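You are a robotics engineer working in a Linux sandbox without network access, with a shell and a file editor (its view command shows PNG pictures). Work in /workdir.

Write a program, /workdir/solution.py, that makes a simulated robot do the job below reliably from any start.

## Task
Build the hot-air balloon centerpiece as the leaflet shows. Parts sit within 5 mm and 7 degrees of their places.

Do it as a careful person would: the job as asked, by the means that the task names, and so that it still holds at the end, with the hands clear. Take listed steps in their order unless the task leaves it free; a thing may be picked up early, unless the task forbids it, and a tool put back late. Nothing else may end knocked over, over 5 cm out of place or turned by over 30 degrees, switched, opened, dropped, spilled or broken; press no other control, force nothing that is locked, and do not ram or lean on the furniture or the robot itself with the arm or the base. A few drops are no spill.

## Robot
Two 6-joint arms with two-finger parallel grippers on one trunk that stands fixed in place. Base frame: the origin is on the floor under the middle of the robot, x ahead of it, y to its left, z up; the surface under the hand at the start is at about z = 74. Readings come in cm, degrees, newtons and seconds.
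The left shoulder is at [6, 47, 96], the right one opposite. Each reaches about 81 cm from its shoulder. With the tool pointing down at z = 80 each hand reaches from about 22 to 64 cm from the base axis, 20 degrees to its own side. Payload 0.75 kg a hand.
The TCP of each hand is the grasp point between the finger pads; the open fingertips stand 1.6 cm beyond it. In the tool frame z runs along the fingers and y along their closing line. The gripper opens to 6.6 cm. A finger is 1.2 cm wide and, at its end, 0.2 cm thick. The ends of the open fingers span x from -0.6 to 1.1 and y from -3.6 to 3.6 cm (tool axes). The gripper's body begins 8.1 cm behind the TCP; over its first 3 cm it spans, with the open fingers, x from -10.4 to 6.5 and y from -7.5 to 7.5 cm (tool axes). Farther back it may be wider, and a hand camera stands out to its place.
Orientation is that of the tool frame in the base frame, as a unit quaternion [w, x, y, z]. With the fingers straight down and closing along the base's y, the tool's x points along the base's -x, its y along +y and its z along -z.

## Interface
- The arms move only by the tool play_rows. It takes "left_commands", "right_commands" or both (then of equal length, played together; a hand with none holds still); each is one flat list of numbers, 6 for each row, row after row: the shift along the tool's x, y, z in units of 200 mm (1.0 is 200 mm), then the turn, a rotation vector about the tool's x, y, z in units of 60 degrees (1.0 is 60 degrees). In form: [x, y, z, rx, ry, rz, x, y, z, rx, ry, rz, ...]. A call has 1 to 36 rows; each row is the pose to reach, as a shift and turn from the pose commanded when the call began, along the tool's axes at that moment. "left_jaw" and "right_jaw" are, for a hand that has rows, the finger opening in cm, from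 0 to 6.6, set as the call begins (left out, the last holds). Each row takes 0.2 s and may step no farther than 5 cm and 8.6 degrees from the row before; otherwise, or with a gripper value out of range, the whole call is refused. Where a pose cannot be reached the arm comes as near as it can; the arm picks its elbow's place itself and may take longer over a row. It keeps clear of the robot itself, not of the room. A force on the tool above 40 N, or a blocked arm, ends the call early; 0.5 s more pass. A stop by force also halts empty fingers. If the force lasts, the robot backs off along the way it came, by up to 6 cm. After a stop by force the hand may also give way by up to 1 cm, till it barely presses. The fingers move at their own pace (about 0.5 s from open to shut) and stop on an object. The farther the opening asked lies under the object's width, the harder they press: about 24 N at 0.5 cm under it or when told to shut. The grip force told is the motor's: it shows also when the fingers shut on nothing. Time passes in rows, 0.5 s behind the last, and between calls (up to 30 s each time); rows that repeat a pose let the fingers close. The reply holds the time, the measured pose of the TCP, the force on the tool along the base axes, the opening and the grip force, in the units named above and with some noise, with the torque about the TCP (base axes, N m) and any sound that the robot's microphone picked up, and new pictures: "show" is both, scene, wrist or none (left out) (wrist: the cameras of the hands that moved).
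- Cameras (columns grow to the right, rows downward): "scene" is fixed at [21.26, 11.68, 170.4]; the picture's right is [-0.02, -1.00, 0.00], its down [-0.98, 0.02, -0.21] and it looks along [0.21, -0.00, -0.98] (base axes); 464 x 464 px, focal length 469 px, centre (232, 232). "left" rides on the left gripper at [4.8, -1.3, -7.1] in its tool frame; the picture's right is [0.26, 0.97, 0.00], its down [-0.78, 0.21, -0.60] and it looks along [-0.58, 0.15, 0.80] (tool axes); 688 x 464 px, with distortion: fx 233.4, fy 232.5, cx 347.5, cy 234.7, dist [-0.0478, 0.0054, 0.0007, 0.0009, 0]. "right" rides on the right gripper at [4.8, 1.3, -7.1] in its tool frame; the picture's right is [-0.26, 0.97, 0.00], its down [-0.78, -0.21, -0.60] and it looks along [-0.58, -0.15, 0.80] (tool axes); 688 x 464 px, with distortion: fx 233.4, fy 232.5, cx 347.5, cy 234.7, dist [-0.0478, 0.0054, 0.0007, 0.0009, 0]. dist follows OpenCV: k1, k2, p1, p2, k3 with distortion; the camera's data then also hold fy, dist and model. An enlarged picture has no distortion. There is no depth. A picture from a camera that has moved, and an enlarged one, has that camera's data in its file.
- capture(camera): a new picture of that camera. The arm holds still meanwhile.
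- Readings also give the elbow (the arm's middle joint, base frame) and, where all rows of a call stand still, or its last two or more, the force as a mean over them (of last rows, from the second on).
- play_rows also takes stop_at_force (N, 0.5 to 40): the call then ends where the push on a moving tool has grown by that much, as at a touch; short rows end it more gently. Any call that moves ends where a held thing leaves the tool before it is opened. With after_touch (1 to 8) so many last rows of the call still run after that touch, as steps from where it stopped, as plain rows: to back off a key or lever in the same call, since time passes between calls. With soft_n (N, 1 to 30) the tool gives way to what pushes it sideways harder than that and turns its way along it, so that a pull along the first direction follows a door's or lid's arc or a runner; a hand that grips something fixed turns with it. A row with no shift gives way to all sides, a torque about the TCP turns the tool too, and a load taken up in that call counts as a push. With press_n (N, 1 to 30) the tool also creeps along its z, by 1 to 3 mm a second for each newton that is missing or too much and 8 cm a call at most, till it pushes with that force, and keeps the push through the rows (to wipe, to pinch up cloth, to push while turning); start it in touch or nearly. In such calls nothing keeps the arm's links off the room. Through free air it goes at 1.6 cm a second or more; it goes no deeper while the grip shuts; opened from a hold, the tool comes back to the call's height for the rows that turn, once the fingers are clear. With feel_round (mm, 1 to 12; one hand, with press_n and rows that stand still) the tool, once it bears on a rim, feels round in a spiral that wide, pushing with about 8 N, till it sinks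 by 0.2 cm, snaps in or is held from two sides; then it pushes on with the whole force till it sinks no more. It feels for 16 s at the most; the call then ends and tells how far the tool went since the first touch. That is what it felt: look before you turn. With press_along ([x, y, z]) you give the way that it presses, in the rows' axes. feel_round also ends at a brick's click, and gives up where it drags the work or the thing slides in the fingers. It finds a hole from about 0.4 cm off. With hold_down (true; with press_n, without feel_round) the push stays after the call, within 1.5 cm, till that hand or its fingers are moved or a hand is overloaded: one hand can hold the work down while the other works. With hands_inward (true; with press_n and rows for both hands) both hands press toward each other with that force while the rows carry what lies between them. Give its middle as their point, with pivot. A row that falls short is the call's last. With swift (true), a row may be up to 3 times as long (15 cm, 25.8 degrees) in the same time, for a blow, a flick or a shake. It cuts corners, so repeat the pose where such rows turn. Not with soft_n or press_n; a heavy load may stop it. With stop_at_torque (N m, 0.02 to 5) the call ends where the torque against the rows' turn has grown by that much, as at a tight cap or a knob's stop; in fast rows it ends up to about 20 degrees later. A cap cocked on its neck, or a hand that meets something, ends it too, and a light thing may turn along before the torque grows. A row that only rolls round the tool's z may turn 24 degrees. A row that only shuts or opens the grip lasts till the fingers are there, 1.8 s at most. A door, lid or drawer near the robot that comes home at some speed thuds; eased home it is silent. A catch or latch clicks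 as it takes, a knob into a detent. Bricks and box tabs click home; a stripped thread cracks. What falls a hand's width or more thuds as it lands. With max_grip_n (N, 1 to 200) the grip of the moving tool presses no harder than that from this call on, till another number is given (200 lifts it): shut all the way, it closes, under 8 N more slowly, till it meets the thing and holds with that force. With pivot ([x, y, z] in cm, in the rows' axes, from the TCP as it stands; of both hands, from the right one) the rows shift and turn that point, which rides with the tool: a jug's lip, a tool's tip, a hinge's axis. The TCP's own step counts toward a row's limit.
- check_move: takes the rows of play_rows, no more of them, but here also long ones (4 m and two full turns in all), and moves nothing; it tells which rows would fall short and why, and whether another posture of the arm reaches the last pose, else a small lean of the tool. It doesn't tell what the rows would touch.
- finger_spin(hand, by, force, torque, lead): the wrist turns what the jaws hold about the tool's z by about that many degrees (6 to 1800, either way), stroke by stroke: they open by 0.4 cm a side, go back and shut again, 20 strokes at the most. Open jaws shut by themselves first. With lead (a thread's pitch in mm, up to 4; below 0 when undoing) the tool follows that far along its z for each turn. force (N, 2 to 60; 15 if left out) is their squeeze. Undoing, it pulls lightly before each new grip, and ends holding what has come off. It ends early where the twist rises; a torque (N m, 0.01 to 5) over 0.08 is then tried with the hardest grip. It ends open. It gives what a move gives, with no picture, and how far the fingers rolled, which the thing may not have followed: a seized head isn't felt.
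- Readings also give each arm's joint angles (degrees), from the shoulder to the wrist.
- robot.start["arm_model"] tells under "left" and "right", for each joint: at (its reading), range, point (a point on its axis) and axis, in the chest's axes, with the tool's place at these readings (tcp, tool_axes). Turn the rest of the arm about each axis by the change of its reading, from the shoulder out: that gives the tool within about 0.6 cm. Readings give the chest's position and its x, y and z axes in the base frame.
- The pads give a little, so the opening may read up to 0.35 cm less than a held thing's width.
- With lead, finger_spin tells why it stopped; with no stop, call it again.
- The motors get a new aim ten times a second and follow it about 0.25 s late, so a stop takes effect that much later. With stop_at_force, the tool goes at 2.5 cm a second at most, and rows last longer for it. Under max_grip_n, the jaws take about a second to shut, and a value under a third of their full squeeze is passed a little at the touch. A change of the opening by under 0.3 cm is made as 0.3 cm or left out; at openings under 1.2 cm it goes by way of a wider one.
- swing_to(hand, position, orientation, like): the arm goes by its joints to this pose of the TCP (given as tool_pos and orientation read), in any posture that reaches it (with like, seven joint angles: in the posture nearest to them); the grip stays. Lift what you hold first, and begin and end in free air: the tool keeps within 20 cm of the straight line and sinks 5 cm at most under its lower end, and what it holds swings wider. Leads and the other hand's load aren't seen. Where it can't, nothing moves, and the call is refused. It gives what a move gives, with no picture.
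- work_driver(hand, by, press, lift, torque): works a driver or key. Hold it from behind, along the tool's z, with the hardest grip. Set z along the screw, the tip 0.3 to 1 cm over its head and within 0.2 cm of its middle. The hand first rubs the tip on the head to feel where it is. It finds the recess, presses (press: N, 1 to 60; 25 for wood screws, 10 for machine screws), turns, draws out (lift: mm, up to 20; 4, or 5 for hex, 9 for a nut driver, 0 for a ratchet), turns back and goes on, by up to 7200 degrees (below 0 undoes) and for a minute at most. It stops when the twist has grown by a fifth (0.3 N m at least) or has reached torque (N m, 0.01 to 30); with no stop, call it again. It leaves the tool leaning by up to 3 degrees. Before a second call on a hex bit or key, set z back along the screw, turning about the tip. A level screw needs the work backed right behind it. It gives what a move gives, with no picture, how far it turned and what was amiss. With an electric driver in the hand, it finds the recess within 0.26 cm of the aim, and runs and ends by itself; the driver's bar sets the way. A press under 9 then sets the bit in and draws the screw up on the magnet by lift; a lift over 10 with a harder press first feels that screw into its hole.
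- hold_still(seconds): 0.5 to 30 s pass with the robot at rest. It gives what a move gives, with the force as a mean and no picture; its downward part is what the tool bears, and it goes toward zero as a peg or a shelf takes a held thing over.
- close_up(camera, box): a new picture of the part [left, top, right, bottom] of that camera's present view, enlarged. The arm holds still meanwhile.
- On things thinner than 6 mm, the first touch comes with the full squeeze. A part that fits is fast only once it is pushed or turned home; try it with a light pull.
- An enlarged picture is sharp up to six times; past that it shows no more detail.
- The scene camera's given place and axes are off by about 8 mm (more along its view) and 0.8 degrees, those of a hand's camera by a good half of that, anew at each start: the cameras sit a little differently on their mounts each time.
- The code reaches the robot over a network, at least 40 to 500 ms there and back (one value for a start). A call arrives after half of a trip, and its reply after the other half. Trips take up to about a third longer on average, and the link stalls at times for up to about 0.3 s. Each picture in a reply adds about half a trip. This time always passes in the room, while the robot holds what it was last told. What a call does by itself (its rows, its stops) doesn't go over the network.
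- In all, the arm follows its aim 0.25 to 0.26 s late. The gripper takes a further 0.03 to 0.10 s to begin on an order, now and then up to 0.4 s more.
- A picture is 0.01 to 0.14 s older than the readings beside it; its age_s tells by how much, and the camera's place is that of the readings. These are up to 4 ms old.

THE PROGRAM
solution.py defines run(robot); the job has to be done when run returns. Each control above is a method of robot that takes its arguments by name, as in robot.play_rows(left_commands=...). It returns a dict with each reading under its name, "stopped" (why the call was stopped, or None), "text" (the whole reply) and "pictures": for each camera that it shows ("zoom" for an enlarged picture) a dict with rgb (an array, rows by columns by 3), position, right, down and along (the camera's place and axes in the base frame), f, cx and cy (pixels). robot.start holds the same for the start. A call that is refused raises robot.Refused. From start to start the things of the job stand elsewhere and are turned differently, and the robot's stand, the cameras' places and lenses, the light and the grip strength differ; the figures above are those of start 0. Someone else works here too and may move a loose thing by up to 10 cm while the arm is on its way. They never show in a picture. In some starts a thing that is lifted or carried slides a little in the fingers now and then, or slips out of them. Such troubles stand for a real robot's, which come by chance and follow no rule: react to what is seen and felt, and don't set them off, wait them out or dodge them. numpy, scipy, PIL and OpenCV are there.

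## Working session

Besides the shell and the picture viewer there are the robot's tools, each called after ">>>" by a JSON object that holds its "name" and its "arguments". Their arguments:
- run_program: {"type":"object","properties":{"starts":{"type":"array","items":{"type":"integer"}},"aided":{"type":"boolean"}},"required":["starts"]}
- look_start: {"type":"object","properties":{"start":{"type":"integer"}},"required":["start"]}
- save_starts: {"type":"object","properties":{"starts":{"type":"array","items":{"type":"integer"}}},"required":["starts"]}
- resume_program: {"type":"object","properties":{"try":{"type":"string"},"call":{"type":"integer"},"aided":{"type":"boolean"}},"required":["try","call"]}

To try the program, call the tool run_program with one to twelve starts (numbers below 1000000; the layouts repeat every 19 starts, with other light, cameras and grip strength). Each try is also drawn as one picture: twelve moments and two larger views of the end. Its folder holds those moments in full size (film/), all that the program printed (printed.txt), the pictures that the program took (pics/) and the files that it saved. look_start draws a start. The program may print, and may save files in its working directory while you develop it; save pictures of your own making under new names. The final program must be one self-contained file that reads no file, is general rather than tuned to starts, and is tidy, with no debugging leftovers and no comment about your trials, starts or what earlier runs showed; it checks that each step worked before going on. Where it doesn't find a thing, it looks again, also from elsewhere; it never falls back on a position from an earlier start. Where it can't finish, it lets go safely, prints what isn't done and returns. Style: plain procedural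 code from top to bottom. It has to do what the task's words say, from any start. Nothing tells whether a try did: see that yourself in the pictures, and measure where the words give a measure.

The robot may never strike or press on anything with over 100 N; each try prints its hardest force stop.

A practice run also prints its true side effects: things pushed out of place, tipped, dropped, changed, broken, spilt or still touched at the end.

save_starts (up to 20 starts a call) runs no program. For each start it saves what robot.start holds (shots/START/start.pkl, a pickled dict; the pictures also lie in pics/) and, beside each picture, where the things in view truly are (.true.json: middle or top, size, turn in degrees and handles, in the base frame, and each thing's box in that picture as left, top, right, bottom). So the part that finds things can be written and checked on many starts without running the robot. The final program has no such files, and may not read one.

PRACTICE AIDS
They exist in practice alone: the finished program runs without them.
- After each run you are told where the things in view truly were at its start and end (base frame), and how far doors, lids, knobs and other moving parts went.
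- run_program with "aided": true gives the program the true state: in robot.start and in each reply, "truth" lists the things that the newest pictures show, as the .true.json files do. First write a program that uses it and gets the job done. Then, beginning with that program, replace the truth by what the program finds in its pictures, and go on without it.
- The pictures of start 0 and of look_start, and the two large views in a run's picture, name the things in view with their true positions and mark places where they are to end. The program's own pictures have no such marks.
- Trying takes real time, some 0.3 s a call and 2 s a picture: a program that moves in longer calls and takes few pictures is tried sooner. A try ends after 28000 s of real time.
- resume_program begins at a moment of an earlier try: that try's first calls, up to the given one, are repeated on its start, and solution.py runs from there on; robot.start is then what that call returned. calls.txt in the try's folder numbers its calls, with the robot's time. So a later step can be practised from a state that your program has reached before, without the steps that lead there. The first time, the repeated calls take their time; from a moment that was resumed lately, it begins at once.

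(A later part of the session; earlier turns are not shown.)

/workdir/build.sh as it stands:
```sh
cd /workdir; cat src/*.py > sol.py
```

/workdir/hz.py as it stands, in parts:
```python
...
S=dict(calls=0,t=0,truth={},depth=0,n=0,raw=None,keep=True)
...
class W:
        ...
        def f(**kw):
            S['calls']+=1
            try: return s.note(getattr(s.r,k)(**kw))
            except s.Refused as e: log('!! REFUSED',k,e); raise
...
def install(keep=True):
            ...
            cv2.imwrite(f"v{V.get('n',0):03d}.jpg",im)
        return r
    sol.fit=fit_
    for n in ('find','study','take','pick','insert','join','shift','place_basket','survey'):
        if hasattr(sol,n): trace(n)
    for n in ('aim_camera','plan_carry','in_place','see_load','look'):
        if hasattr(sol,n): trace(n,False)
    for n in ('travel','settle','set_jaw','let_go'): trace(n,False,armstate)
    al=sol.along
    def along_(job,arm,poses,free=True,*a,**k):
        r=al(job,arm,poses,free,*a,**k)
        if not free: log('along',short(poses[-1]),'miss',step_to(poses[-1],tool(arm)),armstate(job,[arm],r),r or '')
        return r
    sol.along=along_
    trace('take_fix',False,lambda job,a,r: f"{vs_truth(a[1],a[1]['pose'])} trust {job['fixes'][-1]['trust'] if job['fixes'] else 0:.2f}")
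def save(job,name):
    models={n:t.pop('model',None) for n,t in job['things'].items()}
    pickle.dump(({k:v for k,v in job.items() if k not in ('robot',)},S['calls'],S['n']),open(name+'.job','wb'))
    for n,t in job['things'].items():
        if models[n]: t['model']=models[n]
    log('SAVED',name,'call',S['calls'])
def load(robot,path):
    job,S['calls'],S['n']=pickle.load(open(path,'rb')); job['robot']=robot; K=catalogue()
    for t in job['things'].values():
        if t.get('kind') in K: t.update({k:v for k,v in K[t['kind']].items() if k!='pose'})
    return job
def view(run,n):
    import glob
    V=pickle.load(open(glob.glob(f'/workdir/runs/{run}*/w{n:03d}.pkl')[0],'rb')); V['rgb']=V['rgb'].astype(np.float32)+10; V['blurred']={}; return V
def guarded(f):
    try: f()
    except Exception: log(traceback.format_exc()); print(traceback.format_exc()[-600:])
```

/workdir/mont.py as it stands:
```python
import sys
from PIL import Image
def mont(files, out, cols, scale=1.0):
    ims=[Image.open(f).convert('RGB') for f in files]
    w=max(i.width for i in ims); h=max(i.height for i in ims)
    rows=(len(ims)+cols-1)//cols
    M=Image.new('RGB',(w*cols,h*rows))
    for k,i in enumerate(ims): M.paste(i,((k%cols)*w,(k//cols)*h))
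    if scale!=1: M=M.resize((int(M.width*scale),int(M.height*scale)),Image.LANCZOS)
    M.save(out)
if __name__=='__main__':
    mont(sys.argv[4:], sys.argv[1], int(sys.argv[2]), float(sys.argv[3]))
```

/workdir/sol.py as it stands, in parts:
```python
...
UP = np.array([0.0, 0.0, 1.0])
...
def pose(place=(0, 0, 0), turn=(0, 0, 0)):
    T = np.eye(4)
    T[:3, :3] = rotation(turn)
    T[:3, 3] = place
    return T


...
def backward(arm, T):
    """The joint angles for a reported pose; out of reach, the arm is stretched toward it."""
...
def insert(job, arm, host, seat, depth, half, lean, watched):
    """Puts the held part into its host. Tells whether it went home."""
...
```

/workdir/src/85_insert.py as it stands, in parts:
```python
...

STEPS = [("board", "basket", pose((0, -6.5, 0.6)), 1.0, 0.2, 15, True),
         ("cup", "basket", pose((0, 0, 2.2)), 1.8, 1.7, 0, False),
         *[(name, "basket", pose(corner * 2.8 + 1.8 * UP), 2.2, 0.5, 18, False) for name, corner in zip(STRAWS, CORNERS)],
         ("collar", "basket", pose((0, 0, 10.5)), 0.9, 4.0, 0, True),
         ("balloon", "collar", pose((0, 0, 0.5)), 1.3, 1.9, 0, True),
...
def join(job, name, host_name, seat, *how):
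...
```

View /workdir/runs/020_start0/film.png

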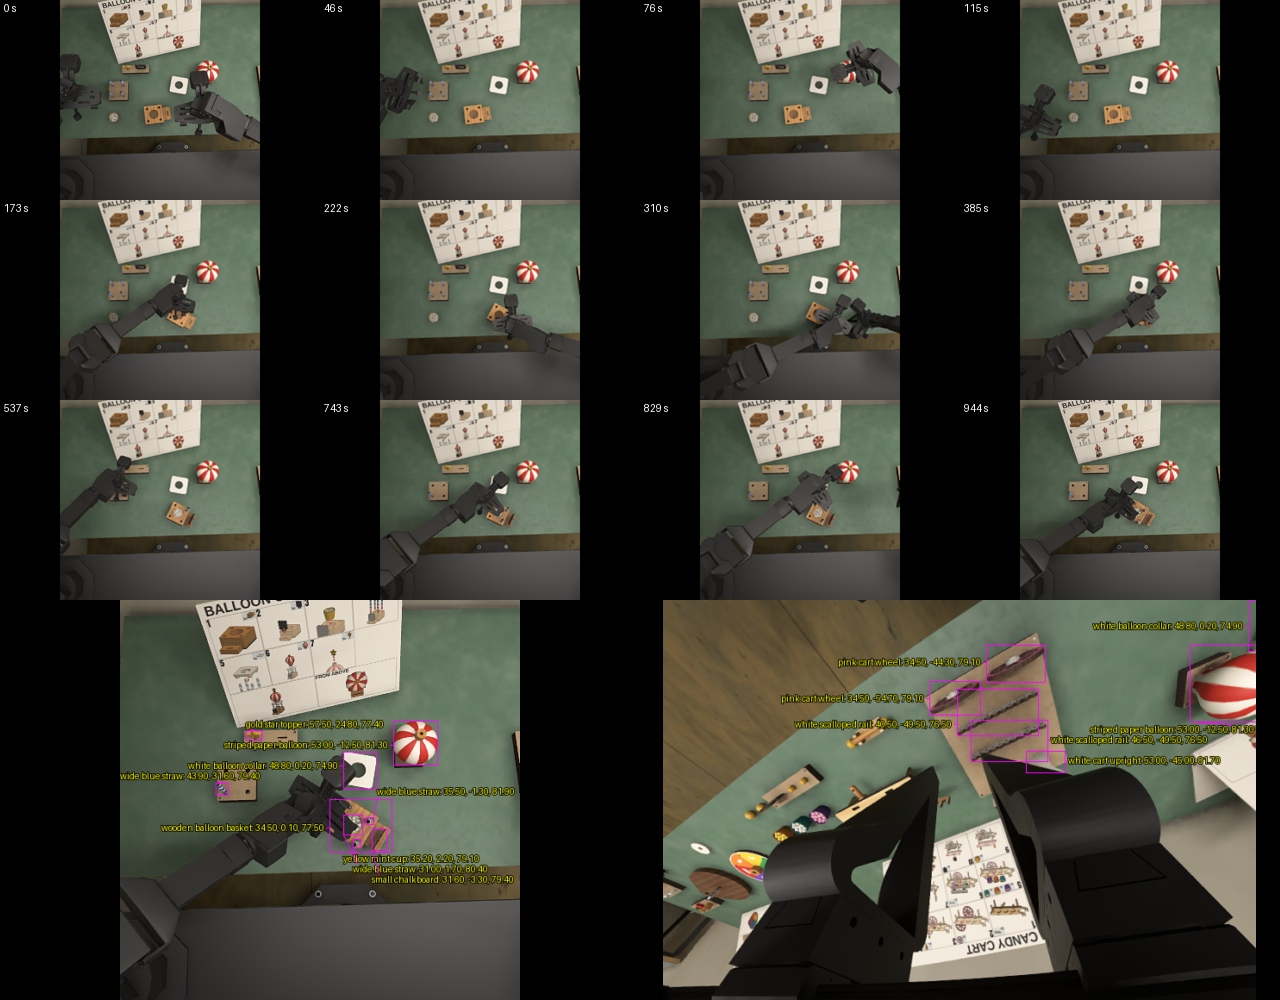

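```bash
cd /workdir && cat > lg.sh <<'EOF'
# lg.sh run from to : compact log
d=$(ls -d /workdir/runs/$1* | head -1)
awk -v a=${2:-0} -v b=${3:-99999} '$1+0>=a && $1+0<=b' $d/log.txt | grep -v -E "= (see_load|look|aim_camera|in_place).*True|< (pick|take|join|study)|> (take|pick)" | sed -E 's/ x \[[^]]*\]//g; s/ +/ /g; s/\[ /[/g; s/ \]/]/g; s/ vw / /g; s/ sh / /g; s/\[0.3 0\. 1\.\] [0-9. ]+-> //; s/ yaw 0.0 / /g; s/^ ?([0-9]+) [0-9.]+ /\1 /' | cut -c1-${4:-230}
EOF
sh lg.sh 020 168 330
```

```text
168 = travel left [63.98 29.31 86.32 -22.86 43.56 32.22] -> True at [33.51 -0.83 89.05] F [0.9, -3.4, 1.0] gap 0.9 
169 fit [66] straw 1 0.86 0.82 err [0.11 0.65 0.07] tilt 19.6/19 | basket 1.00 0.43 err [0.09 0.67 -0.03] yaw 0.7 tilt 0.6/0
172 = settle left <[33.49 -0.76 87.41] y-12 t149> [2.04 -0.1 8.94] 0.15 3 -> True at [33.46 -0.73 87.34] F [0.7, -0.1, -1.2] gap 0.9 
173 fit [67] straw 1 0.89 0.82 err [0.11 0.72 0.04] tilt 18.7/18 | basket 0.96 0.48 err [0.12 0.7 -0.02] yaw 0.7 tilt 0.6/0
181 = settle left <[33.56 -0.75 87.14] y-12 t149> [2.03 -0.11 8.9] 0.07 8 -> True at [33.48 -0.9 87.17] F [-0.2, 0.0, 0.2] gap 0.9 
183 along <[35.92 -1.48 86.32] y-43 t166> miss [-0.12 -0.04 -0.19 0.34 0.09 -0.23] at [35.81 -1.52 86.13] F [-1.0, 1.8, 0.2] gap 0.9 
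184 fit [68] straw 1 0.86 0.63 err [0.04 0.7 -0.01] tilt 1.1/1 | basket 0.98 0.55 err [0.06 0.68 -0.04] yaw 0.6 tilt 0.6/0
185 along <[35.96 -1.52 84.65] y-45 t167> miss [-0.04 -0. -0.3 0.33 0.23 -0.15] at [35.93 -1.53 84.34] F [0.1, 0.2, 0.3] gap 0.9 
186 fit [69] straw 1 0.90 0.53 err [0.01 0.73 0.01] tilt 0.4/0 | basket 0.99 0.53 err [0.09 0.71 -0.04] yaw 0.7 tilt 0.6/0
188 = set_jaw left 2.60 -> None at [35.94 -1.52 84.39] F [-1.2, 2.5, 0.3] gap 2.59 
189 = let_go left -> None at [35.15 -0.93 89.23] F [-1.6, 1.4, -0.5] gap 2.59 
189 < insert -> True 
190 fit [70] straw 1 0.83 0.68 err [0.08 0.72 0.03] tilt 0.2/0 | basket 0.95 0.61 err [0.08 0.7 -0.03] yaw 0.7 tilt 0.6/0
190 = in_place left straw 1 basket <[2.8 -2.8 1.8] y0 t0> -> False 
191 = travel left [-11.59 -9.34 96.41 4.47 95.98 0.12] -> True at [34.94 52.63 108.28] F [-0.1, -0.5, -0.3] gap 2.59 
191 = plan_carry straw 1 [[0 <[36.04 -1.62 75.76] y-27 t1>]] [left right] -> [right <[-0.3 -0. 9.1] y0 t180> <[36.04 -1.62 75.76] y-127 t1>] 
192 = travel right [57.1 41.31 61. -0.51 75.1 6.72] -> True at [35.86 -0.94 88.5] F [-0.9, -1.8, 0.2] gap 2.59 
193 fit [71] straw 1 0.80 0.68 err [0.17 0.7 0.01] tilt 0.1/0
196 = settle right <[36.24 -1.37 86.71] y-9 t180> True at [36.27 -1.48 86.67] F [-0.8, -1.6, -1.2] gap 2.59 
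197 = settle right <[36.25 -1.37 84.11] y-9 t180> True at [36.23 -1.3 84.06] F [2.2, 3.6, -0.5] gap 2.59 
198 fit [72] straw 1 0.78 0.69 err [0.15 0.69 -0.02] tilt 0.1/0
198 fit [72] straw 1 0.78 0.69 err [0.15 0.69 -0.02] tilt 0.1/0
198 fit [72] straw 1 0.78 0.69 err [0.15 0.69 -0.02] tilt 0.1/0
198 fit [72] straw 1 0.78 0.69 err [0.15 0.69 -0.02] tilt 0.1/0
199 = set_jaw right 0 20 -> None at [36.34 -1.34 84.05] F [1.8, 2.1, -0.1] gap 0.86 
200 along <[36.34 -1.34 87.55] y23 t180> miss [0.01 0.01 -0.16 -0.02 -0.09 0.04] at [36.35 -1.34 87.39] F [2.0, 3.0, 0.0] gap 0.9 
200 > insert right basket <[2.8 -2.8 1.8] y-100 t0> 2.20 0.50 18 False
201 = travel right [57.9 23.8 91.71 -3.09 43.27 9.22] -> True at [34.89 -3.42 89.42] F [1.1, 2.7, 0.1] gap 0.9 
202 fit [73] straw 1 0.79 0.85 err [0.14 0.78 0.06] tilt 19.9/20 | basket 0.99 0.75 err [0.14 0.71 0.04] yaw 0.7 tilt 0.3/0
203 = settle right <[34.83 -3.31 87.52] y50 t162> [0.35 0.09 9.04] 0.15 3 -> True at [34.83 -3.42 87.53] F [0.0, -1.4, -0.3] gap 0.9 
204 fit [74] straw 1 0.82 0.85 err [0.2 0.69 0.09] tilt 18.0/18 | basket 0.97 0.61 err [0.14 0.67 0.05] yaw 0.8 tilt 0.3/0
209 = settle right <[34.87 -3.31 87.26] y51 t162> [0.38 0.09 8.99] 0.07 8 -> True at [34.84 -3.27 87.24] F [-0.5, 0.8, 0.1] gap 0.9 
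211 along <[36.36 -1.35 86.26] y126 t179> miss [-0.16 -0.09 0.06 -0.32 0.43 0.25] at [36.2 -1.44 86.32] F [-2.0, -5.0, -0.2] gap 0.9 
212 fit [75] straw 1 0.77 0.68 err [-0.01 0.6 0.01] tilt 0.3/1 | basket 0.99 0.44 err [0.12 0.67 -0.01] yaw 0.8 tilt 0.3/0
213 along <[36.43 -1.28 84.54] y144 t179> miss [-0.09 0.04 -0.02 -0.09 0.07 0.2] at [36.34 -1.24 84.51] F [1.7, 4.9, -0.8] gap 0.9 
214 fit [76] straw 1 0.87 0.59 err [0.03 0.66 0.06] tilt 0.6/0 | basket 0.96 0.47 err [0.11 0.67 0.] yaw 0.8 tilt 0.3/0
216 = set_jaw right 2.60 -> None at [36.34 -1.24 84.54] F [0.1, -0.2, -0.3] gap 2.59 
217 = let_go right -> None at [36.35 -1.11 89.37] F [2.5, 2.3, -0.7] gap 2.59 
217 < insert -> True 
218 fit [77] straw 1 0.73 0.72 err [-0.04 0.65 0.44] tilt 0.3/0 | basket 0.94 0.63 err [0.07 0.6 0.02] yaw 0.8 tilt 0.3/0
218 SAVED s3 call 218
218 > join straw 2 basket <[-2.8 -2.8 1.8] y0 t0> 2.20 0.50 18 False
219 = travel right [-13.27 -14.17 101.7 -0.35 89.99 0.87] -> True at [34.85 -53.08 107.76] F [-0.1, 0.6, 0.9] gap 2.59 
219 = plan_carry straw 2 [[0 <[31.09 0.91 75.79] y-27 t0>]] [left right] -> [left <[-0.3 -0. 9.1] y0 t180> <[31.09 0.91 75.79] y113 t0>] 
220 = travel left [26.13 23.33 92.89 4.47 66.83 6.41] -> True at [43.99 26.81 87.51] F [2.1, -0.8, -0.9] gap 2.59 
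221 fit [78] straw 2 0.84 0.74 err [-0.18 0.71 -0.06] tilt 0.3/0
222 = settle left <[44. 27.04 86.24] y-158 t180> True at [44.07 27.02 86.21] F [2.4, -1.3, -1.1] gap 2.59 
223 = settle left <[44. 27.03 83.64] y-158 t180> True at [44.07 26.98 83.77] F [1.8, -1.3, 1.0] gap 2.59 
224 fit [79] straw 2 0.93 0.74 err [-0.16 0.71 -0.07] tilt 0.3/0
225 = set_jaw left 0 20 -> None at [44.09 26.99 83.76] F [1.1, -0.8, -0.4] gap 0.9 
226 along <[44.09 26.99 87.26] y-103 t180> miss [0.02 0.04 0.05 0.03 -0.13 0.25] at [44.1 27.03 87.31] F [0.7, 0.6, 0.7] gap 0.9 
226 > insert left basket <[-2.8 -2.8 1.8] y140 t0> 2.20 0.50 18 False
227 = travel left [58.01 23.79 90.7 7.53 50.49 -11.29] -> True at [30.24 3.14 89.04] F [0.3, -0.8, -0.2] gap 0.9 
228 fit [80] straw 2 0.97 0.85 err [0.05 0.71 0.02] tilt 19.1/19 | basket 0.95 0.61 err [0.16 0.72 0.01] yaw 0.8 tilt 0.4/0
231 = settle left <[30.36 2.89 87.64] y-66 t163> [0.28 -0.08 9.2] 0.15 3 -> True at [30.38 3. 87.56] F [0.3, -0.1, -0.7] gap 0.9 
232 fit [81] straw 2 0.98 0.85 err [0.04 0.68 0.08] tilt 17.8/17 | basket 0.94 0.57 err [0.12 0.71 -0.01] yaw 0.9 tilt 0.5/0
234 = settle left <[30.34 2.81 87.32] y-66 t163> [0.29 -0.09 9.15] 0.07 8 -> True at [30.32 2.82 87.25] F [0.4, -1.1, -0.1] gap 0.9 
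236 along <[31.32 0.51 86.3] y-86 t178> miss [-0.08 -0.03 -0.18 0.32 0.13 -0.15] at [31.23 0.49 86.12] F [0.2, -1.2, 0.1] gap 0.9 
237 fit [82] straw 2 0.88 0.67 err [0.08 0.7 -0.06] tilt 0.4/0 | basket 0.95 0.42 err [0.12 0.68 -0.04] yaw 0.8 tilt 0.6/0
238 along <[31.34 0.44 84.66] y-100 t178> miss [-0.12 -0.01 0.11 0.18 0.01 -0.34] at [31.22 0.43 84.77] F [-1.3, 2.7, 0.1] gap 0.9 
239 fit [83] straw 2 0.87 0.59 err [0.07 0.67 -0.02] tilt 0.6/0 | basket 0.97 0.42 err [0.1 0.69 -0.01] yaw 0.8 tilt 0.6/0
241 = set_jaw left 2.60 -> None at [31.22 0.42 84.8] F [-1.1, 2.1, -0.8] gap 2.59 
242 = let_go left -> None at [31.07 0.09 89.41] F [1.5, -2.6, -0.2] gap 2.59 
242 < insert -> True 
243 fit [84] straw 2 0.86 0.73 err [0.01 0.7 0.39] tilt 0.6/0 | basket 0.91 0.58 err [0.12 0.7 -0.01] yaw 0.8 tilt 0.6/0
243 SAVED s4 call 243
243 > join straw 3 basket <[2.8 2.8 1.8] y0 t0> 2.20 0.50 18 False
244 = travel left [-11.59 -9.34 96.41 4.47 95.98 0.12] -> True at [34.73 52.58 108.49] F [-1.7, -1.5, -0.9] gap 2.59 
244 = plan_carry straw 3 [[0 <[38.61 3.35 75.84] y-27 t1>]] [left right] -> [left <[0.3 0. 9.1] y0 t180> <[38.61 3.35 75.84] y-47 t1>] 
245 = travel left [17.58 28.09 84.89 4.47 70.07 -2.15] -> True at [49.07 32.07 87.42] F [0.4, 1.2, -1.3] gap 2.59 
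246 fit [85] straw 3 0.91 0.74 err [-0.24 0.71 -0.08] tilt 0.3/0
248 = settle left <[49.15 32.25 86.22] y-160 t180> True at [49.2 32.25 86.38] F [1.9, -1.1, -1.2] gap 2.59 
249 = settle left <[49.15 32.24 83.62] y-160 t180> True at [49.12 32.22 83.62] F [2.5, -1.7, -1.5] gap 2.59 
250 fit [86] straw 3 0.90 0.74 err [-0.25 0.74 -0.09] tilt 0.4/0
251 = set_jaw left 0 20 -> None at [49.11 32.23 83.65] F [-0.4, -0.7, 0.4] gap 0.9 
252 along <[49.11 32.23 87.15] y-116 t180> miss [-0.12 0.07 0.04 -0.09 -0.03 0.18] at [49. 32.3 87.2] F [-1.4, 0.6, -0.3] gap 0.9 
252 > insert left basket <[2.8 2.8 1.8] y-20 t0> 2.20 0.50 18 False
253 = travel left [47.15 29.29 81.45 14.42 56.67 -5.29] -> True at [38.03 5.85 89.08] F [0.7, -1.7, 0.0] gap 0.9 
254 fit [87] straw 3 0.86 0.83 err [0. 0.67 -0.07] tilt 18.2/18 | basket 0.96 0.60 err [0.16 0.64 0.03] yaw 0.9 tilt 0.6/0
256 = settle left <[38.31 5.57 87.64] y-110 t163> [0.11 -0.04 9.18] 0.15 3 -> True at [38.36 5.62 87.6] F [0.2, 0.5, -0.3] gap 0.86 
257 fit [88] straw 3 0.87 0.81 err [-0.03 0.69 -0.06] tilt 17.6/17 | basket 0.93 0.59 err [0.09 0.68 -0.] yaw 0.8 tilt 0.6/0
265 = settle left <[38.28 5.57 87.33] y-111 t163> [0.12 -0.05 9.14] 0.07 8 -> True at [38.18 5.6 87.24] F [1.3, -1.0, -0.9] gap 0.86 
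267 along <[38.84 3.15 86.39] y-62 t179> miss [-0.01 0.04 -0.18 0.33 0.39 -0.02] at [38.83 3.19 86.21] F [0.7, -0.8, -0.1] gap 0.86 
268 fit [89] straw 3 0.86 0.65 err [0. 0.71 -0.05] tilt 0.6/1 | basket 0.96 0.51 err [0.12 0.64 -0.02] yaw 0.9 tilt 0.6/0
269 along <[38.89 3.03 84.73] y-95 t177> miss [0.05 -0.12 -0.3 -0.06 0.33 0.03] at [38.94 2.91 84.43] F [7.1, -9.0, 1.2] gap 0.86 
270 fit [90] straw 3 0.98 0.54 err [0.06 0.71 0.] tilt 1.8/2 | basket 0.89 0.57 err [0.12 0.66 -0.02] yaw 0.9 tilt 0.7/0
272 = set_jaw left 2.60 -> None at [38.92 2.9 84.53] F [-5.6, 5.2, -0.6] gap 2.56 
273 = let_go left -> None at [38.99 2.73 89.13] F [1.3, -1.7, 0.4] gap 2.56 
273 < insert -> True 
274 fit [91] straw 3 0.84 0.73 err [-0.09 0.71 0.05] tilt 1.0/0 | basket 0.90 0.53 err [0.13 0.61 -0.] yaw 0.9 tilt 0.6/0
274 = in_place left straw 3 basket <[2.8 2.8 1.8] y0 t0> -> False 
275 = travel left [-11.59 -9.34 96.41 4.47 95.98 0.12] -> True at [34.89 52.62 108.15] F [-0.4, -0.1, 0.7] gap 2.56 
275 = plan_carry straw 3 [[0 <[38.63 3.33 75.84] y-27 t1>]] [left right] -> [left <[0.3 0. 9.1] y0 t180> <[38.63 3.33 75.84] y-47 t1>] 
276 = travel left [50.85 48.12 47.91 5.13 87.73 3.46] -> True at [38.68 3.13 87.52] F [-0.5, -0.6, -0.1] gap 2.56 
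277 fit [92] straw 3 0.91 0.69 err [-0.06 0.75 -0.] tilt 0.9/0
280 = settle left <[38.84 3.09 86.69] y4 t179> True at [38.84 3.07 86.67] F [0.6, 0.0, 1.2] gap 2.56 
282 = settle left <[38.8 3.11 84.09] y4 t179> True at [38.79 3.1 84.25] F [-1.3, 1.7, 0.3] gap 2.56 
283 fit [93] straw 3 0.93 0.69 err [-0.07 0.81 -0.04] tilt 0.8/0
284 = set_jaw left 0 20 -> None at [38.82 3.1 84.24] F [-0.6, 0.3, 1.0] gap 0.9 
285 along <[38.82 3.1 87.74] y4 t179> miss [0.02 0.07 -0.36 0.52 0.16 0.03] at [38.83 3.17 87.38] F [3.3, -4.3, -1.0] gap 0.9 
285 > insert left basket <[2.8 2.8 1.8] y-20 t0> 2.20 0.50 18 False
286 = travel left [47.04 29.45 80.84 14.58 57.34 -4.9] -> True at [38.13 5.53 89.44] F [4.0, -3.6, 0.3] gap 0.9 
287 fit [94] straw 3 0.86 0.85 err [0.04 0.67 -0.07] tilt 19.5/19 | basket 0.96 0.61 err [0.11 0.72 0.] yaw 1.0 tilt 0.6/0
289 = settle left <[38.27 5.63 87.76] y-110 t164> [0.06 -0.11 9.32] 0.15 3 -> True at [38.21 5.69 87.75] F [-1.4, 1.2, -0.8] gap 0.9 
290 fit [95] straw 3 0.89 0.85 err [0.04 0.72 -0.02] tilt 17.8/18 | basket 0.95 0.58 err [0.1 0.68 0.02] yaw 0.9 tilt 0.6/0
291 = settle left <[38.29 5.58 87.51] y-111 t164> [0.04 -0.11 9.3] 0.07 8 -> True at [38.23 5.56 87.55] F [-1.2, 1.6, -0.4] gap 0.9 
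293 along <[38.86 3.12 86.56] y-80 t178> miss [-0.05 -0.05 0.04 0.06 -0.02 -0.21] at [38.81 3.07 86.61] F [-4.6, 6.3, -1.3] gap 0.9 
294 fit [96] straw 3 0.89 0.69 err [-0.03 0.7 -0.08] tilt 0.3/0 | basket 0.93 0.54 err [0.1 0.66 -0.02] yaw 1.0 tilt 0.6/0
295 along <[38.89 3.05 84.87] y-106 t178> miss [-0.01 -0.09 -0.24 0.15 0.4 -0.23] at [38.88 2.96 84.63] F [2.2, -2.4, -0.3] gap 0.9 
296 fit [97] straw 3 0.91 0.56 err [0.03 0.73 -0.03] tilt 1.3/1 | basket 0.89 0.55 err [0.11 0.66 -0.] yaw 0.9 tilt 0.6/0
298 = set_jaw left 2.60 -> None at [38.94 2.84 84.91] F [-6.5, 7.6, 0.1] gap 2.59 
299 = let_go left -> None at [39.14 2.53 89.59] F [2.6, -3.4, -0.4] gap 2.59 
299 < insert -> True 
300 fit [98] straw 3 0.82 0.73 err [0.01 0.73 0.4] tilt 1.0/0 | basket 0.92 0.56 err [0.1 0.65 -0.02] yaw 1.0 tilt 0.6/0
300 = in_place left straw 3 basket <[2.8 2.8 1.8] y0 t0> -> False 
301 = travel left [-11.59 -9.34 96.41 4.47 95.98 0.12] -> True at [35.03 52.81 108.15] F [2.6, -0.1, 2.3] gap 2.59 
301 = plan_carry straw 3 [[0 <[38.62 3.33 75.85] y-27 t1>]] [left right] -> [left <[-0.3 -0. 9.1] y0 t180> <[38.62 3.33 75.85] y133 t1>] 
302 = travel left [51.24 45.45 52.23 4.34 84.38 3.72] -> True at [38.31 3.28 88.23] F [-4.6, 6.0, -1.1] gap 2.59 
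303 fit [99] straw 3 0.75 0.72 err [-0.02 0.81 0.35] tilt 1.0/0
303 fit [99] straw 3 0.41 0.72 err [0.56 0.4 0.41] tilt 1.0/0
303 fit [99] straw 3 0.75 0.72 err [-0.02 0.81 0.36] tilt 1.0/0
303 fit [99] straw 3 0.77 0.72 err [-0. 0.8 0.33] tilt 1.1/0
305 = settle left <[38.59 3.26 87.04] y-23 t179> True at [38.62 3.36 86.92] F [-2.4, 4.7, -1.1] gap 2.59 
309 = settle left <[38.63 3.23 84.44] y-23 t179> True at [38.49 3.2 84.28] F [-1.9, 1.1, -0.7] gap 2.59 
310 fit [100] straw 3 0.76 0.71 err [0.06 0.79 0.16] tilt 1.2/0
310 fit [100] straw 3 0.79 0.72 err [0.06 0.79 0.16] tilt 1.2/0
311 = set_jaw left 0 20 -> None at [38.53 3.26 84.4] F [-3.2, 3.0, -0.2] gap 0.9 
312 along <[38.53 3.26 87.9] y7 t179> miss [-0.06 0.07 -0.17 0.37 0.16 -0.01] at [38.48 3.33 87.73] F [2.1, -2.3, 0.2] gap 0.9 
312 > insert left basket <[2.8 2.8 1.8] y160 t0> 2.20 0.50 18 False
313 = travel left [47.19 29.41 80.98 14.29 57.67 -4.91] -> True at [37.91 5.65 89.41] F [1.2, -0.7, -0.8] gap 0.9 
314 fit [101] straw 3 0.86 0.81 err [0.04 0.73 -0.01] tilt 17.5/17 | basket 0.96 0.62 err [0.1 0.73 0.01] yaw 0.2 tilt 0.6/0
317 = settle left <[38.05 5.86 87.68] y-105 t163> [0.02 -0.1 9.31] 0.15 3 -> True at [37.95 5.85 87.65] F [0.6, 0.4, -0.8] gap 0.9 
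318 fit [102] straw 3 0.86 0.81 err [0.05 0.78 -0.03] tilt 17.5/17 | basket 0.93 0.60 err [0.09 0.75 0.02] yaw 0.2 tilt 0.6/0
320 = settle left <[38.08 5.85 87.4] y-106 t163> [0.02 -0.11 9.26] 0.07 8 -> True at [38.06 5.89 87.36] F [0.2, 0.1, -0.1] gap 0.9 
322 along <[38.66 3.41 86.53] y-130 t179> miss [-0.02 -0.04 -0.11 0.18 0.23 -0.05] at [38.64 3.37 86.41] F [-3.4, 3.6, -1.4] gap 0.9 
323 fit [103] straw 3 0.90 0.67 err [-0.06 0.72 0.07] tilt 0.5/0 | basket 0.95 0.53 err [0.09 0.7 -0.] yaw 0.2 tilt 0.6/0
324 along <[38.7 3.32 84.85] y167 t179> miss [-0.04 -0.09 -0.04 -0.12 0.22 -0.35] at [38.66 3.23 84.8] F [1.8, -4.9, 1.2] gap 0.9 
325 fit [104] straw 3 0.86 0.56 err [-0.05 0.74 0.08] tilt 1.4/1 | basket 0.94 0.54 err [0.12 0.7 -0.04] yaw 0.2 tilt 0.6/0
327 = set_jaw left 2.60 -> None at [38.61 3.24 84.78] F [-4.7, 5.3, -0.7] gap 2.59 
328 = let_go left -> None at [38.58 3.22 89.56] F [0.2, 0.3, -1.9] gap 2.59 
328 < insert -> True 
329 fit [105] straw 3 0.86 0.72 err [-0.12 0.78 0.4] tilt 0.5/0 | basket 0.94 0.51 err [0.09 0.71 -0.] yaw 0.2 tilt 0.6/0
329 = in_place left straw 3 basket <[2.8 2.8 1.8] y0 t0> -> False 
330 = travel left [-11.59 -9.34 96.41 4.47 95.98 0.12] -> True at [34.84 52.74 108.5] F [-0.7, -0.1, 0.8] gap 2.59 
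330 = plan_carry straw 3 [[0 <[38.62 3.39 75.82] y-27 t1>]] [left right] -> [left <[-0.3 -0. 9.1] y0 t180> <[38.62 3.39 75.82] y133 t1>] 
```

```bash
cd /workdir && cat > tmp/t1.py <<'EOF'
import sys; sys.path.insert(0,'/workdir')
from hz import *
r=sys.argv[1]; key=sys.argv[2].split(',')
for n in sys.argv[3:]:
    V=view(r,int(n)); print(n,V['cam'],[(t['name'][-6:],t['centre'],t['foot_top_z'],t['yaw'],t['tilt']) for t in V['truth'] if any(k in t['name'] for k in key) and t['centre'][1]<12])
EOF
python3 tmp/t1.py 020 straw,chalk,cup 69 70 72 76 77 83 84 90 91 97 98 105; cd runs/020_start0; python3 ../../mont.py ../../tmp/a.png 3 0.8 v042.jpg v043.jpg v045.jpg v055.jpg v069.jpg v098.jpg
```

```text
69 left [('nt cup', [34.8, 1.5, 77.9], [76.2, 79.6], 32.0, 0), (' straw', [36.0, -2.4, 80.0], [75.2, 84.8], -122.0, 0), ('kboard', [31.7, -4.3, 77.7], [74.5, 80.9], -28.0, 0)]
70 left [('nt cup', [34.8, 1.5, 77.9], [76.2, 79.6], 32.0, 0), (' straw', [35.9, -2.3, 79.8], [75.0, 84.6], -122.0, 0), ('kboard', [31.7, -4.3, 77.7], [74.5, 80.9], -28.0, 0)]
72 right [('nt cup', [34.8, 1.5, 77.9], [76.2, 79.6], 32.0, 0), (' straw', [35.9, -2.3, 79.8], [75.0, 84.6], -122.0, 0), ('kboard', [31.7, -4.3, 77.7], [74.5, 80.9], -28.0, 0)]
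76 right [('nt cup', [34.8, 1.5, 77.9], [76.2, 79.6], 32.0, 0), (' straw', [36.0, -2.3, 80.3], [75.5, 85.1], -115.0, 0), ('kboard', [31.8, -4.3, 77.7], [74.5, 80.9], -28.0, 0)]
77 right [('nt cup', [34.8, 1.5, 77.9], [76.2, 79.6], 32.0, 0), (' straw', [36.0, -2.4, 79.8], [75.0, 84.6], -115.0, 0), ('kboard', [31.8, -4.3, 77.7], [74.5, 80.9], -28.0, 0)]
83 left [('nt cup', [34.8, 1.5, 77.9], [76.2, 79.6], 32.0, 0), (' straw', [31.0, 0.2, 80.4], [75.6, 85.2], -141.0, 0), (' straw', [36.0, -2.4, 79.8], [75.0, 84.6], -115.0, 0), ('kboard', [31.8, -4.3, 77.7], [74.5, 80.9], -28.0, 0)]
84 left [('nt cup', [34.8, 1.5, 77.9], [76.2, 79.6], 32.0, 0), (' straw', [31.0, 0.3, 79.8], [75.0, 84.6], -141.0, 0), (' straw', [36.0, -2.4, 79.8], [75.0, 84.6], -115.0, 0), ('kboard', [31.8, -4.3, 77.7], [74.5, 80.9], -28.0, 0)]
90 left [('nt cup', [34.8, 1.5, 77.9], [76.2, 79.6], 32.0, 0), (' straw', [38.6, 2.5, 80.1], [75.3, 85.0], -121.0, 2), (' straw', [31.0, 0.3, 79.8], [75.0, 84.6], -141.0, 0), (' straw', [36.0, -2.4, 79.8], [75.0, 84.6], -115.0, 0), ('kboard', [31.8, -4.3, 77.7], [74.5, 80.9], -28.0, 0)]
91 left [('nt cup', [34.8, 1.5, 77.9], [76.2, 79.6], 32.0, 0), (' straw', [38.6, 2.6, 79.8], [75.0, 84.6], -122.0, 0), (' straw', [31.0, 0.3, 79.8], [75.0, 84.6], -141.0, 0), (' straw', [36.0, -2.4, 79.8], [75.0, 84.6], -115.0, 0), ('kboard', [31.8, -4.3, 77.7], [74.5, 80.9], -28.0, 0)]
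97 left [('nt cup', [34.8, 1.5, 77.9], [76.2, 79.6], 32.0, 0), (' straw', [38.6, 2.5, 80.2], [75.4, 85.0], -122.0, 1), (' straw', [31.0, 0.3, 79.8], [75.0, 84.6], -141.0, 0), (' straw', [36.0, -2.4, 79.8], [75.0, 84.6], -115.0, 0), ('kboard', [31.8, -4.3, 77.7], [74.5, 80.9], -28.0, 0)]
98 left [('nt cup', [34.8, 1.5, 77.9], [76.2, 79.6], 32.0, 0), (' straw', [38.5, 2.6, 79.8], [75.0, 84.6], -121.0, 0), (' straw', [31.0, 0.3, 79.8], [75.0, 84.6], -141.0, 0), (' straw', [36.0, -2.4, 79.8], [75.0, 84.6], -115.0, 0), ('kboard', [31.8, -4.3, 77.7], [74.5, 80.9], -28.0, 0)]
105 left [('nt cup', [34.8, 1.6, 77.9], [76.2, 79.6], 32.0, 0), (' straw', [38.5, 2.7, 79.8], [75.0, 84.6], -121.0, 0), (' straw', [31.0, 0.3, 79.8], [75.0, 84.6], -141.0, 0), (' straw', [36.0, -2.3, 79.8], [75.0, 84.6], -114.0, 0), ('kboard', [31.8, -4.3, 77.7], [74.5, 80.9], -28.0, 0)]
```

View /workdir/tmp/a.png

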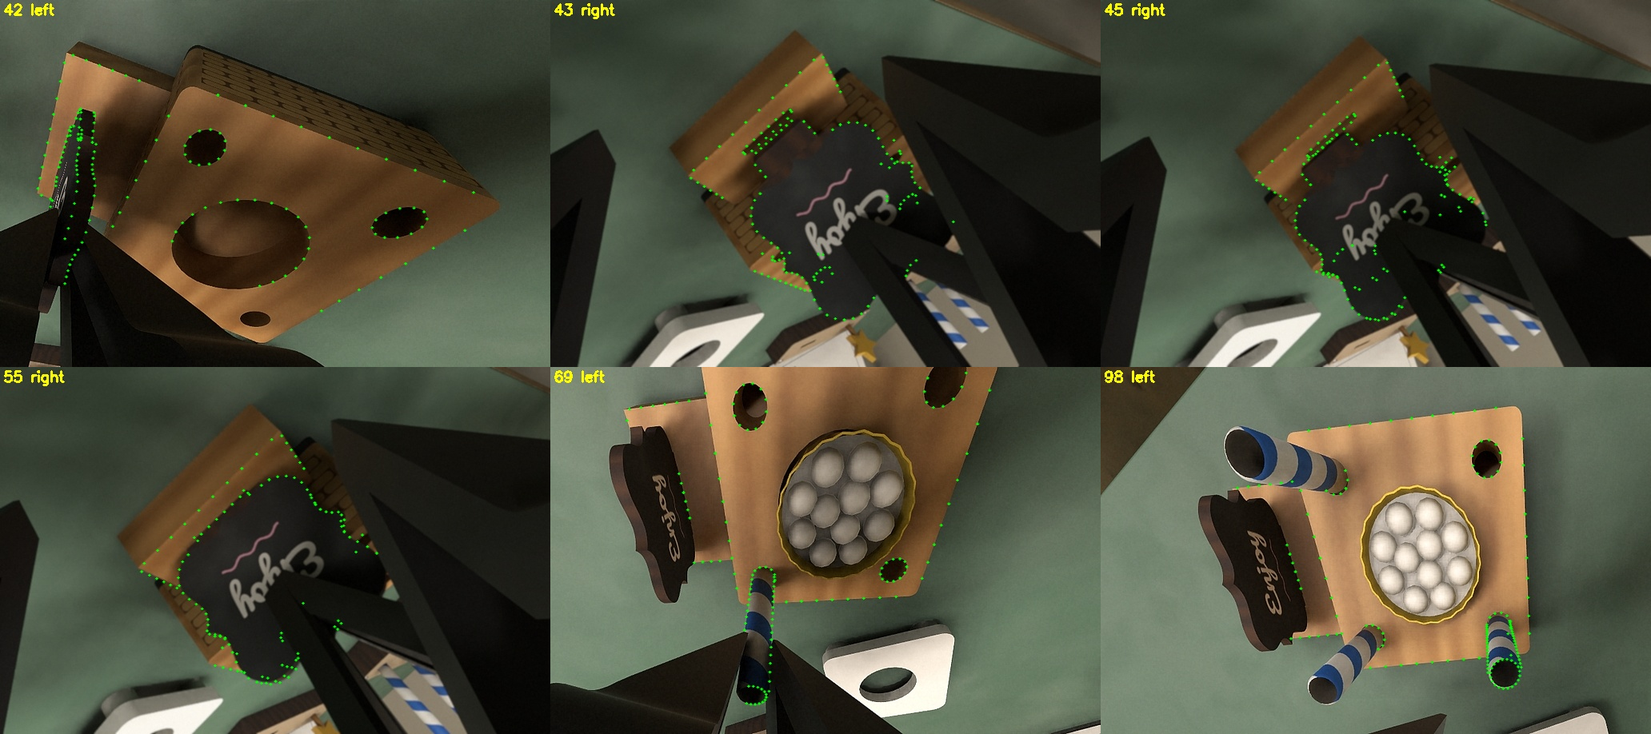

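```bash
cd /workdir && python3 tmp/t1.py 020 chalk,basket 43 45 47 49 51 53 55 56; python3 - <<'EOF'
s=open('/workdir/hz.py').read()
s=s.replace("    al=sol.along\n","""    pl=sol.play
    def play_(job,arm,aims,**k):
        r=pl(job,arm,aims,**k); rp=job['reply']; sd=arm['side']
        with open('plays.txt','a') as f: f.write(' '.join(map(str,[S['calls'],int(sd=='left'),*backward(arm,arm['command']),*arm['q'],*rp[sd+'_contact_force'],*rp[sd+'_moment'],*arm['sag'],*arm['band']]))+'\\n')
        return r
    sol.play=play_
    al=sol.along
""")
open('/workdir/hz.py','w').write(s)
p='/workdir/src/85_insert.py'; s=open(p).read()
s=s.replace('pose((0, -6.5, 0.6)), 1.0,','pose((0, -6.5, 0.5)), 1.1,').replace('corner * 2.8 + 1.8 * UP), 2.2,','corner * 2.8 + 1.0 * UP), 3.0,').replace('pose((0, 0, 10.5))','pose((0, 0, 9.7))')
open(p,'w').write(s)
EOF
sh build.sh; cat > solution.py <<'EOF'
import sys; sys.path.insert(0,'/workdir')
from hz import *
def run(robot):
    install(); robot=W(robot)
    def go():
        job=load(robot,'/workdir/runs/020_start0/s2.job')
        for k,step in list(enumerate(sol.STEPS))[2:]:
            sol.join(job,*step); save(job,f's{k+1}')
    guarded(go)
EOF
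```

```text
43 right [('basket', [33.0, -0.4, 76.0], [74.0, 78.0], -31.0, 0), ('kboard', [30.8, -3.9, 79.2], [76.0, 82.4], -33.0, 14)]
45 right [('basket', [33.2, -0.3, 76.0], [74.0, 78.0], -31.0, 0), ('kboard', [31.5, -4.3, 78.7], [75.5, 82.0], -32.0, 0)]
47 right [('basket', [33.2, -0.3, 76.0], [74.0, 78.0], -31.0, 0), ('kboard', [31.3, -3.5, 79.0], [75.9, 82.2], -31.0, 14)]
49 right [('basket', [33.7, 0.1, 76.0], [74.0, 78.0], -30.0, 0), ('kboard', [31.4, -4.0, 78.3], [75.1, 81.5], -31.0, 0)]
51 right [('basket', [33.8, 0.1, 76.0], [74.0, 78.0], -29.0, 0), ('kboard', [31.5, -4.0, 78.2], [75.0, 81.4], -30.0, 0)]
53 right [('basket', [33.8, 0.1, 76.0], [74.0, 78.0], -29.0, 0), ('kboard', [31.6, -4.0, 77.9], [74.7, 81.2], -29.0, 0)]
55 right [('basket', [33.9, -0.2, 76.0], [74.0, 78.0], -28.0, 0), ('kboard', [31.8, -4.3, 77.8], [74.6, 81.0], -29.0, 0)]
56 left [('basket', [33.9, -0.2, 76.0], [74.0, 78.0], -28.0, 0), ('kboard', [31.7, -4.3, 77.7], [74.5, 80.9], -28.0, 0)]
```

>>> {"name": "resume_program", "arguments": {"try": "020_start0", "call": 159, "aided": true}}

```text
start 0: the program ran to its end; ended at 792 s after 150 calls; force stops 0; side effects: none; picture: runs/021_start0/film.png
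truly, at the start (base frame, cm): wooden balloon basket middle [34.8, 10.7, 76.0], turned 6.0 degrees; yellow mint cup middle [33.8, 30.9, 75.7], turned 61.0 degrees; wide blue straw middle [43.9, 31.6, 79.4], turned -90.0 degrees; wide blue straw middle [49.1, 31.6, 79.4], turned -90.0 degrees; wide blue straw middle [43.9, 26.4, 79.4], turned -90.0 degrees; wide blue straw middle [49.1, 26.4, 79.4], turned -90.0 degrees; white balloon collar middle [48.8, 0.2, 74.9], turned 168.0 degrees; striped paper balloon middle [53.0, -12.5, 81.3], turned -90.0 degrees; gold star topper middle [57.5, 24.8, 77.4], turned -90.0 degrees; small chalkboard middle [57.5, 18.2, 77.9], turned -90.0 degrees
truly, at the end (base frame, cm): wooden balloon basket middle [34.7, -1.4, 76.0], turned -23.0 degrees; yellow mint cup middle [35.4, 0.4, 77.9], turned 36.0 degrees; wide blue straw middle [33.9, 4.0, 79.8], turned -137.0 degrees; wide blue straw middle [39.1, 1.8, 79.8], turned -116.0 degrees; wide blue straw middle [31.7, -1.2, 79.8], turned -137.0 degrees; wide blue straw middle [36.8, -3.4, 79.8], turned -121.0 degrees; white balloon collar middle [56.7, -0.9, 74.9], turned 168.0 degrees; striped paper balloon middle [53.0, -12.5, 81.3], turned -90.0 degrees; gold star topper middle [57.5, 24.8, 77.4], turned -90.0 degrees; small chalkboard middle [32.8, -5.6, 77.7], turned -24.0 degrees; pink cart wheel middle [34.5, -54.7, 79.1], turned -90.0 degrees; leaflet middle [74.8, 11.1, 87.3], turned -78.0 degrees; pink cart wheel middle [34.5, -44.3, 79.1], turned -90.0 degrees; white scalloped rail middle [40.5, -49.5, 76.5], turned -90.0 degrees; white cart upright middle [53.0, -54.0, 81.7], turned -90.0 degrees; white scalloped rail middle [46.5, -49.5, 76.5], turned -90.0 degrees
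 - arm["sag"]], **options)
  File "/workdir/hz.py", line 84, in play_
    r=pl(job,arm,aims,**k); rp=job['reply']; sd=arm['side']
  File "/workdir/sol.py", line 205, in play
    reply = job["robot"].play_rows(**options)
  File "/workdir/hz.py", line 23, in f
    try: return s.note(getattr(s.r,k)(**kw))
                       ~~~~~~~~~~~~~~^^^^^^
           ~~~~~~~~~~~~^^
Refused: row 1 steps farther than a row can; nothing moved
```

```bash
cd /workdir && sh lg.sh 021 | grep -v -E "settle|travel|set_jaw|let_go" | cut -c1-190 | tail -75; sh lg.sh 021 300 | grep -E "travel|settle"
```

```text
276 = look right collar 2.00 -> False 
276 > find [collar]
278 fit [95] collar 1.00 1.00 err [0.16 1.73 0.] yaw 0.2 tilt 0.0/0
279 fit [96] collar 0.99 1.00 err [-0.03 1.77 0.01] yaw 0.2 tilt 0.0/0
279 < find -> None 
281 fit [97] collar 0.04 1.00 err [-0.04 1.78 0.01] yaw -0.4 tilt 0.0/0
281 fit [97] collar 0.95 1.00 err [0.24 0.64 0.13] yaw 0.8 tilt 0.1/0
282 = plan_carry collar [[0 <[35.42 1.02 83.71] y-23 t0>]] [left right] -> [left <[0.3 2.97 2.15] y0 t180> <[35.42 1.02 83.71] y-23 t0>] 
284 fit [98] collar 0.00 0.01 err [0.24 0.64 0.13] yaw 0.8 tilt 0.1/0
284 fit [98] collar 0.12 0.01 err [-0.52 -1.41 0.14] yaw 0.8 tilt 0.1/0
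284 fit [98] collar 0.25 0.04 err [-0.1 0.92 0.14] yaw 3.0 tilt 0.1/0
284 fit [98] collar 0.19 0.00 err [-0.22 -1.47 0.15] yaw 0.9 tilt 0.1/0
284 = look left collar 2.00 -> False 
284 > find [collar]
286 fit [99] collar 1.00 1.00 err [0.16 1.73 0.] yaw 0.2 tilt 0.0/0
287 fit [100] collar 0.99 1.00 err [-0.03 1.77 0.01] yaw 0.2 tilt 0.0/0
287 < find -> None 
289 fit [101] collar 0.04 1.00 err [-0.25 1.61 0.] yaw 0.3 tilt 0.0/0
289 fit [101] collar 0.97 1.00 err [0.2 0.66 0.16] yaw 0.7 tilt 0.1/0
290 = plan_carry collar [[0 <[35.42 1.02 83.71] y-23 t0>]] [left right] -> [left <[0.3 2.97 2.15] y0 t180> <[35.42 1.02 83.71] y-23 t0>] 
292 fit [102] collar 1.00 0.12 err [0.21 0.74 0.16] yaw 0.9 tilt 0.1/0
300 fit [103] collar 0.85 0.16 err [-0.03 0.84 0.13] yaw 0.6 tilt 0.1/0
302 fit [104] collar 1.00 0.32 err [0.1 0.8 0.11] yaw 0.5 tilt 0.1/0
303 = plan_carry collar [[0 <[35.42 1.02 83.71] y-23 t0>]] [left right] -> [left <[0.3 2.97 2.15] y0 t180> <[35.42 1.02 83.71] y-23 t0>] 
305 fit [105] collar 1.00 0.35 err [0.06 0.8 0.07] yaw 0.6 tilt 0.1/0
309 !! REFUSED play_rows row 1 steps farther than a row can; nothing moved
309 Traceback (most recent call last):
 File "/workdir/hz.py", line 110, in guarded
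 try: f()
 ~^^
 File "solution.py", line 8, in go
 sol.join(job,*step); save(job,f's{k+1}')
 ~~~~~~~~^^^^^^^^^^^
 File "/workdir/hz.py", line 49, in g
 try: r=f(job,*a,**k)
 ~^^^^^^^^^^^^
 File "/workdir/sol.py", line 1433, in join
 arm, goal = take(job, thing, [(0, host["pose"] @ upright @ seat)])
 ~~~~^^^^^^^^^^^^^^^^^^^^^^^^^^^^^^^^^^^^^^^^^^^^^^^^^^
 File "/workdir/hz.py", line 49, in g
 try: r=f(job,*a,**k)
 ~^^^^^^^^^^^^
 File "/workdir/sol.py", line 1271, in take
 if pick(job, arm, thing, grip):
 ~~~~^^^^^^^^^^^^^^^^^^^^^^^
 File "/workdir/hz.py", line 49, in g
 try: r=f(job,*a,**k)
 ~^^^^^^^^^^^^
 File "/workdir/sol.py", line 1244, in pick
 ~~~~~~^^^^^^^^^^^^^^^^^^^^^^^^^^^^^^^^^^^^^^^^^
 File "/workdir/hz.py", line 49, in g
 try: r=f(job,*a,**k)
 ~^^^^^^^^^^^^
 if along(job, arm, [T]):
 ~~~~~^^^^^^^^^^^^^^^
 File "/workdir/hz.py", line 90, in along_
 r=al(job,arm,poses,free,*a,**k)
 File "/workdir/sol.py", line 1132, in along
 return follow(job, arm, path, free, **options)
 File "/workdir/sol.py", line 242, in follow
 stopped = play(job, arm, aims + [aim, aim, path[-1] - arm["sag"]], **options)
 File "/workdir/hz.py", line 84, in play_
 r=pl(job,arm,aims,**k); rp=job['reply']; sd=arm['side']
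 File "/workdir/sol.py", line 205, in play
 reply = job["robot"].play_rows(**options)
 File "/workdir/hz.py", line 23, in f
 try: return s.note(getattr(s.r,k)(**kw))
 ~~~~~~~~~~~~~~^^^^^^
 ~~~~~~~~~~~~^^
Refused: row 1 steps farther than a row can; nothing moved

303 = travel left [-11.59 -9.34 96.41 4.47 95.98 0.12] -> True at [38.07 53.97 122.47] F [-4.4, -0.7, -5.3] gap 3.97 
304 = travel left [38.89 72.01 17.21 4.52 93.69 27.12] -> True at [50.44 7.8 84.16] F [-5.3, 4.1, -0.6] gap 3.97 
308 = settle left <[57.63 2.76 78.82] y-86 t180> True at [45.29 13.18 78.31] F [-5.2, 3.6, 2.1] gap 3.97 
```

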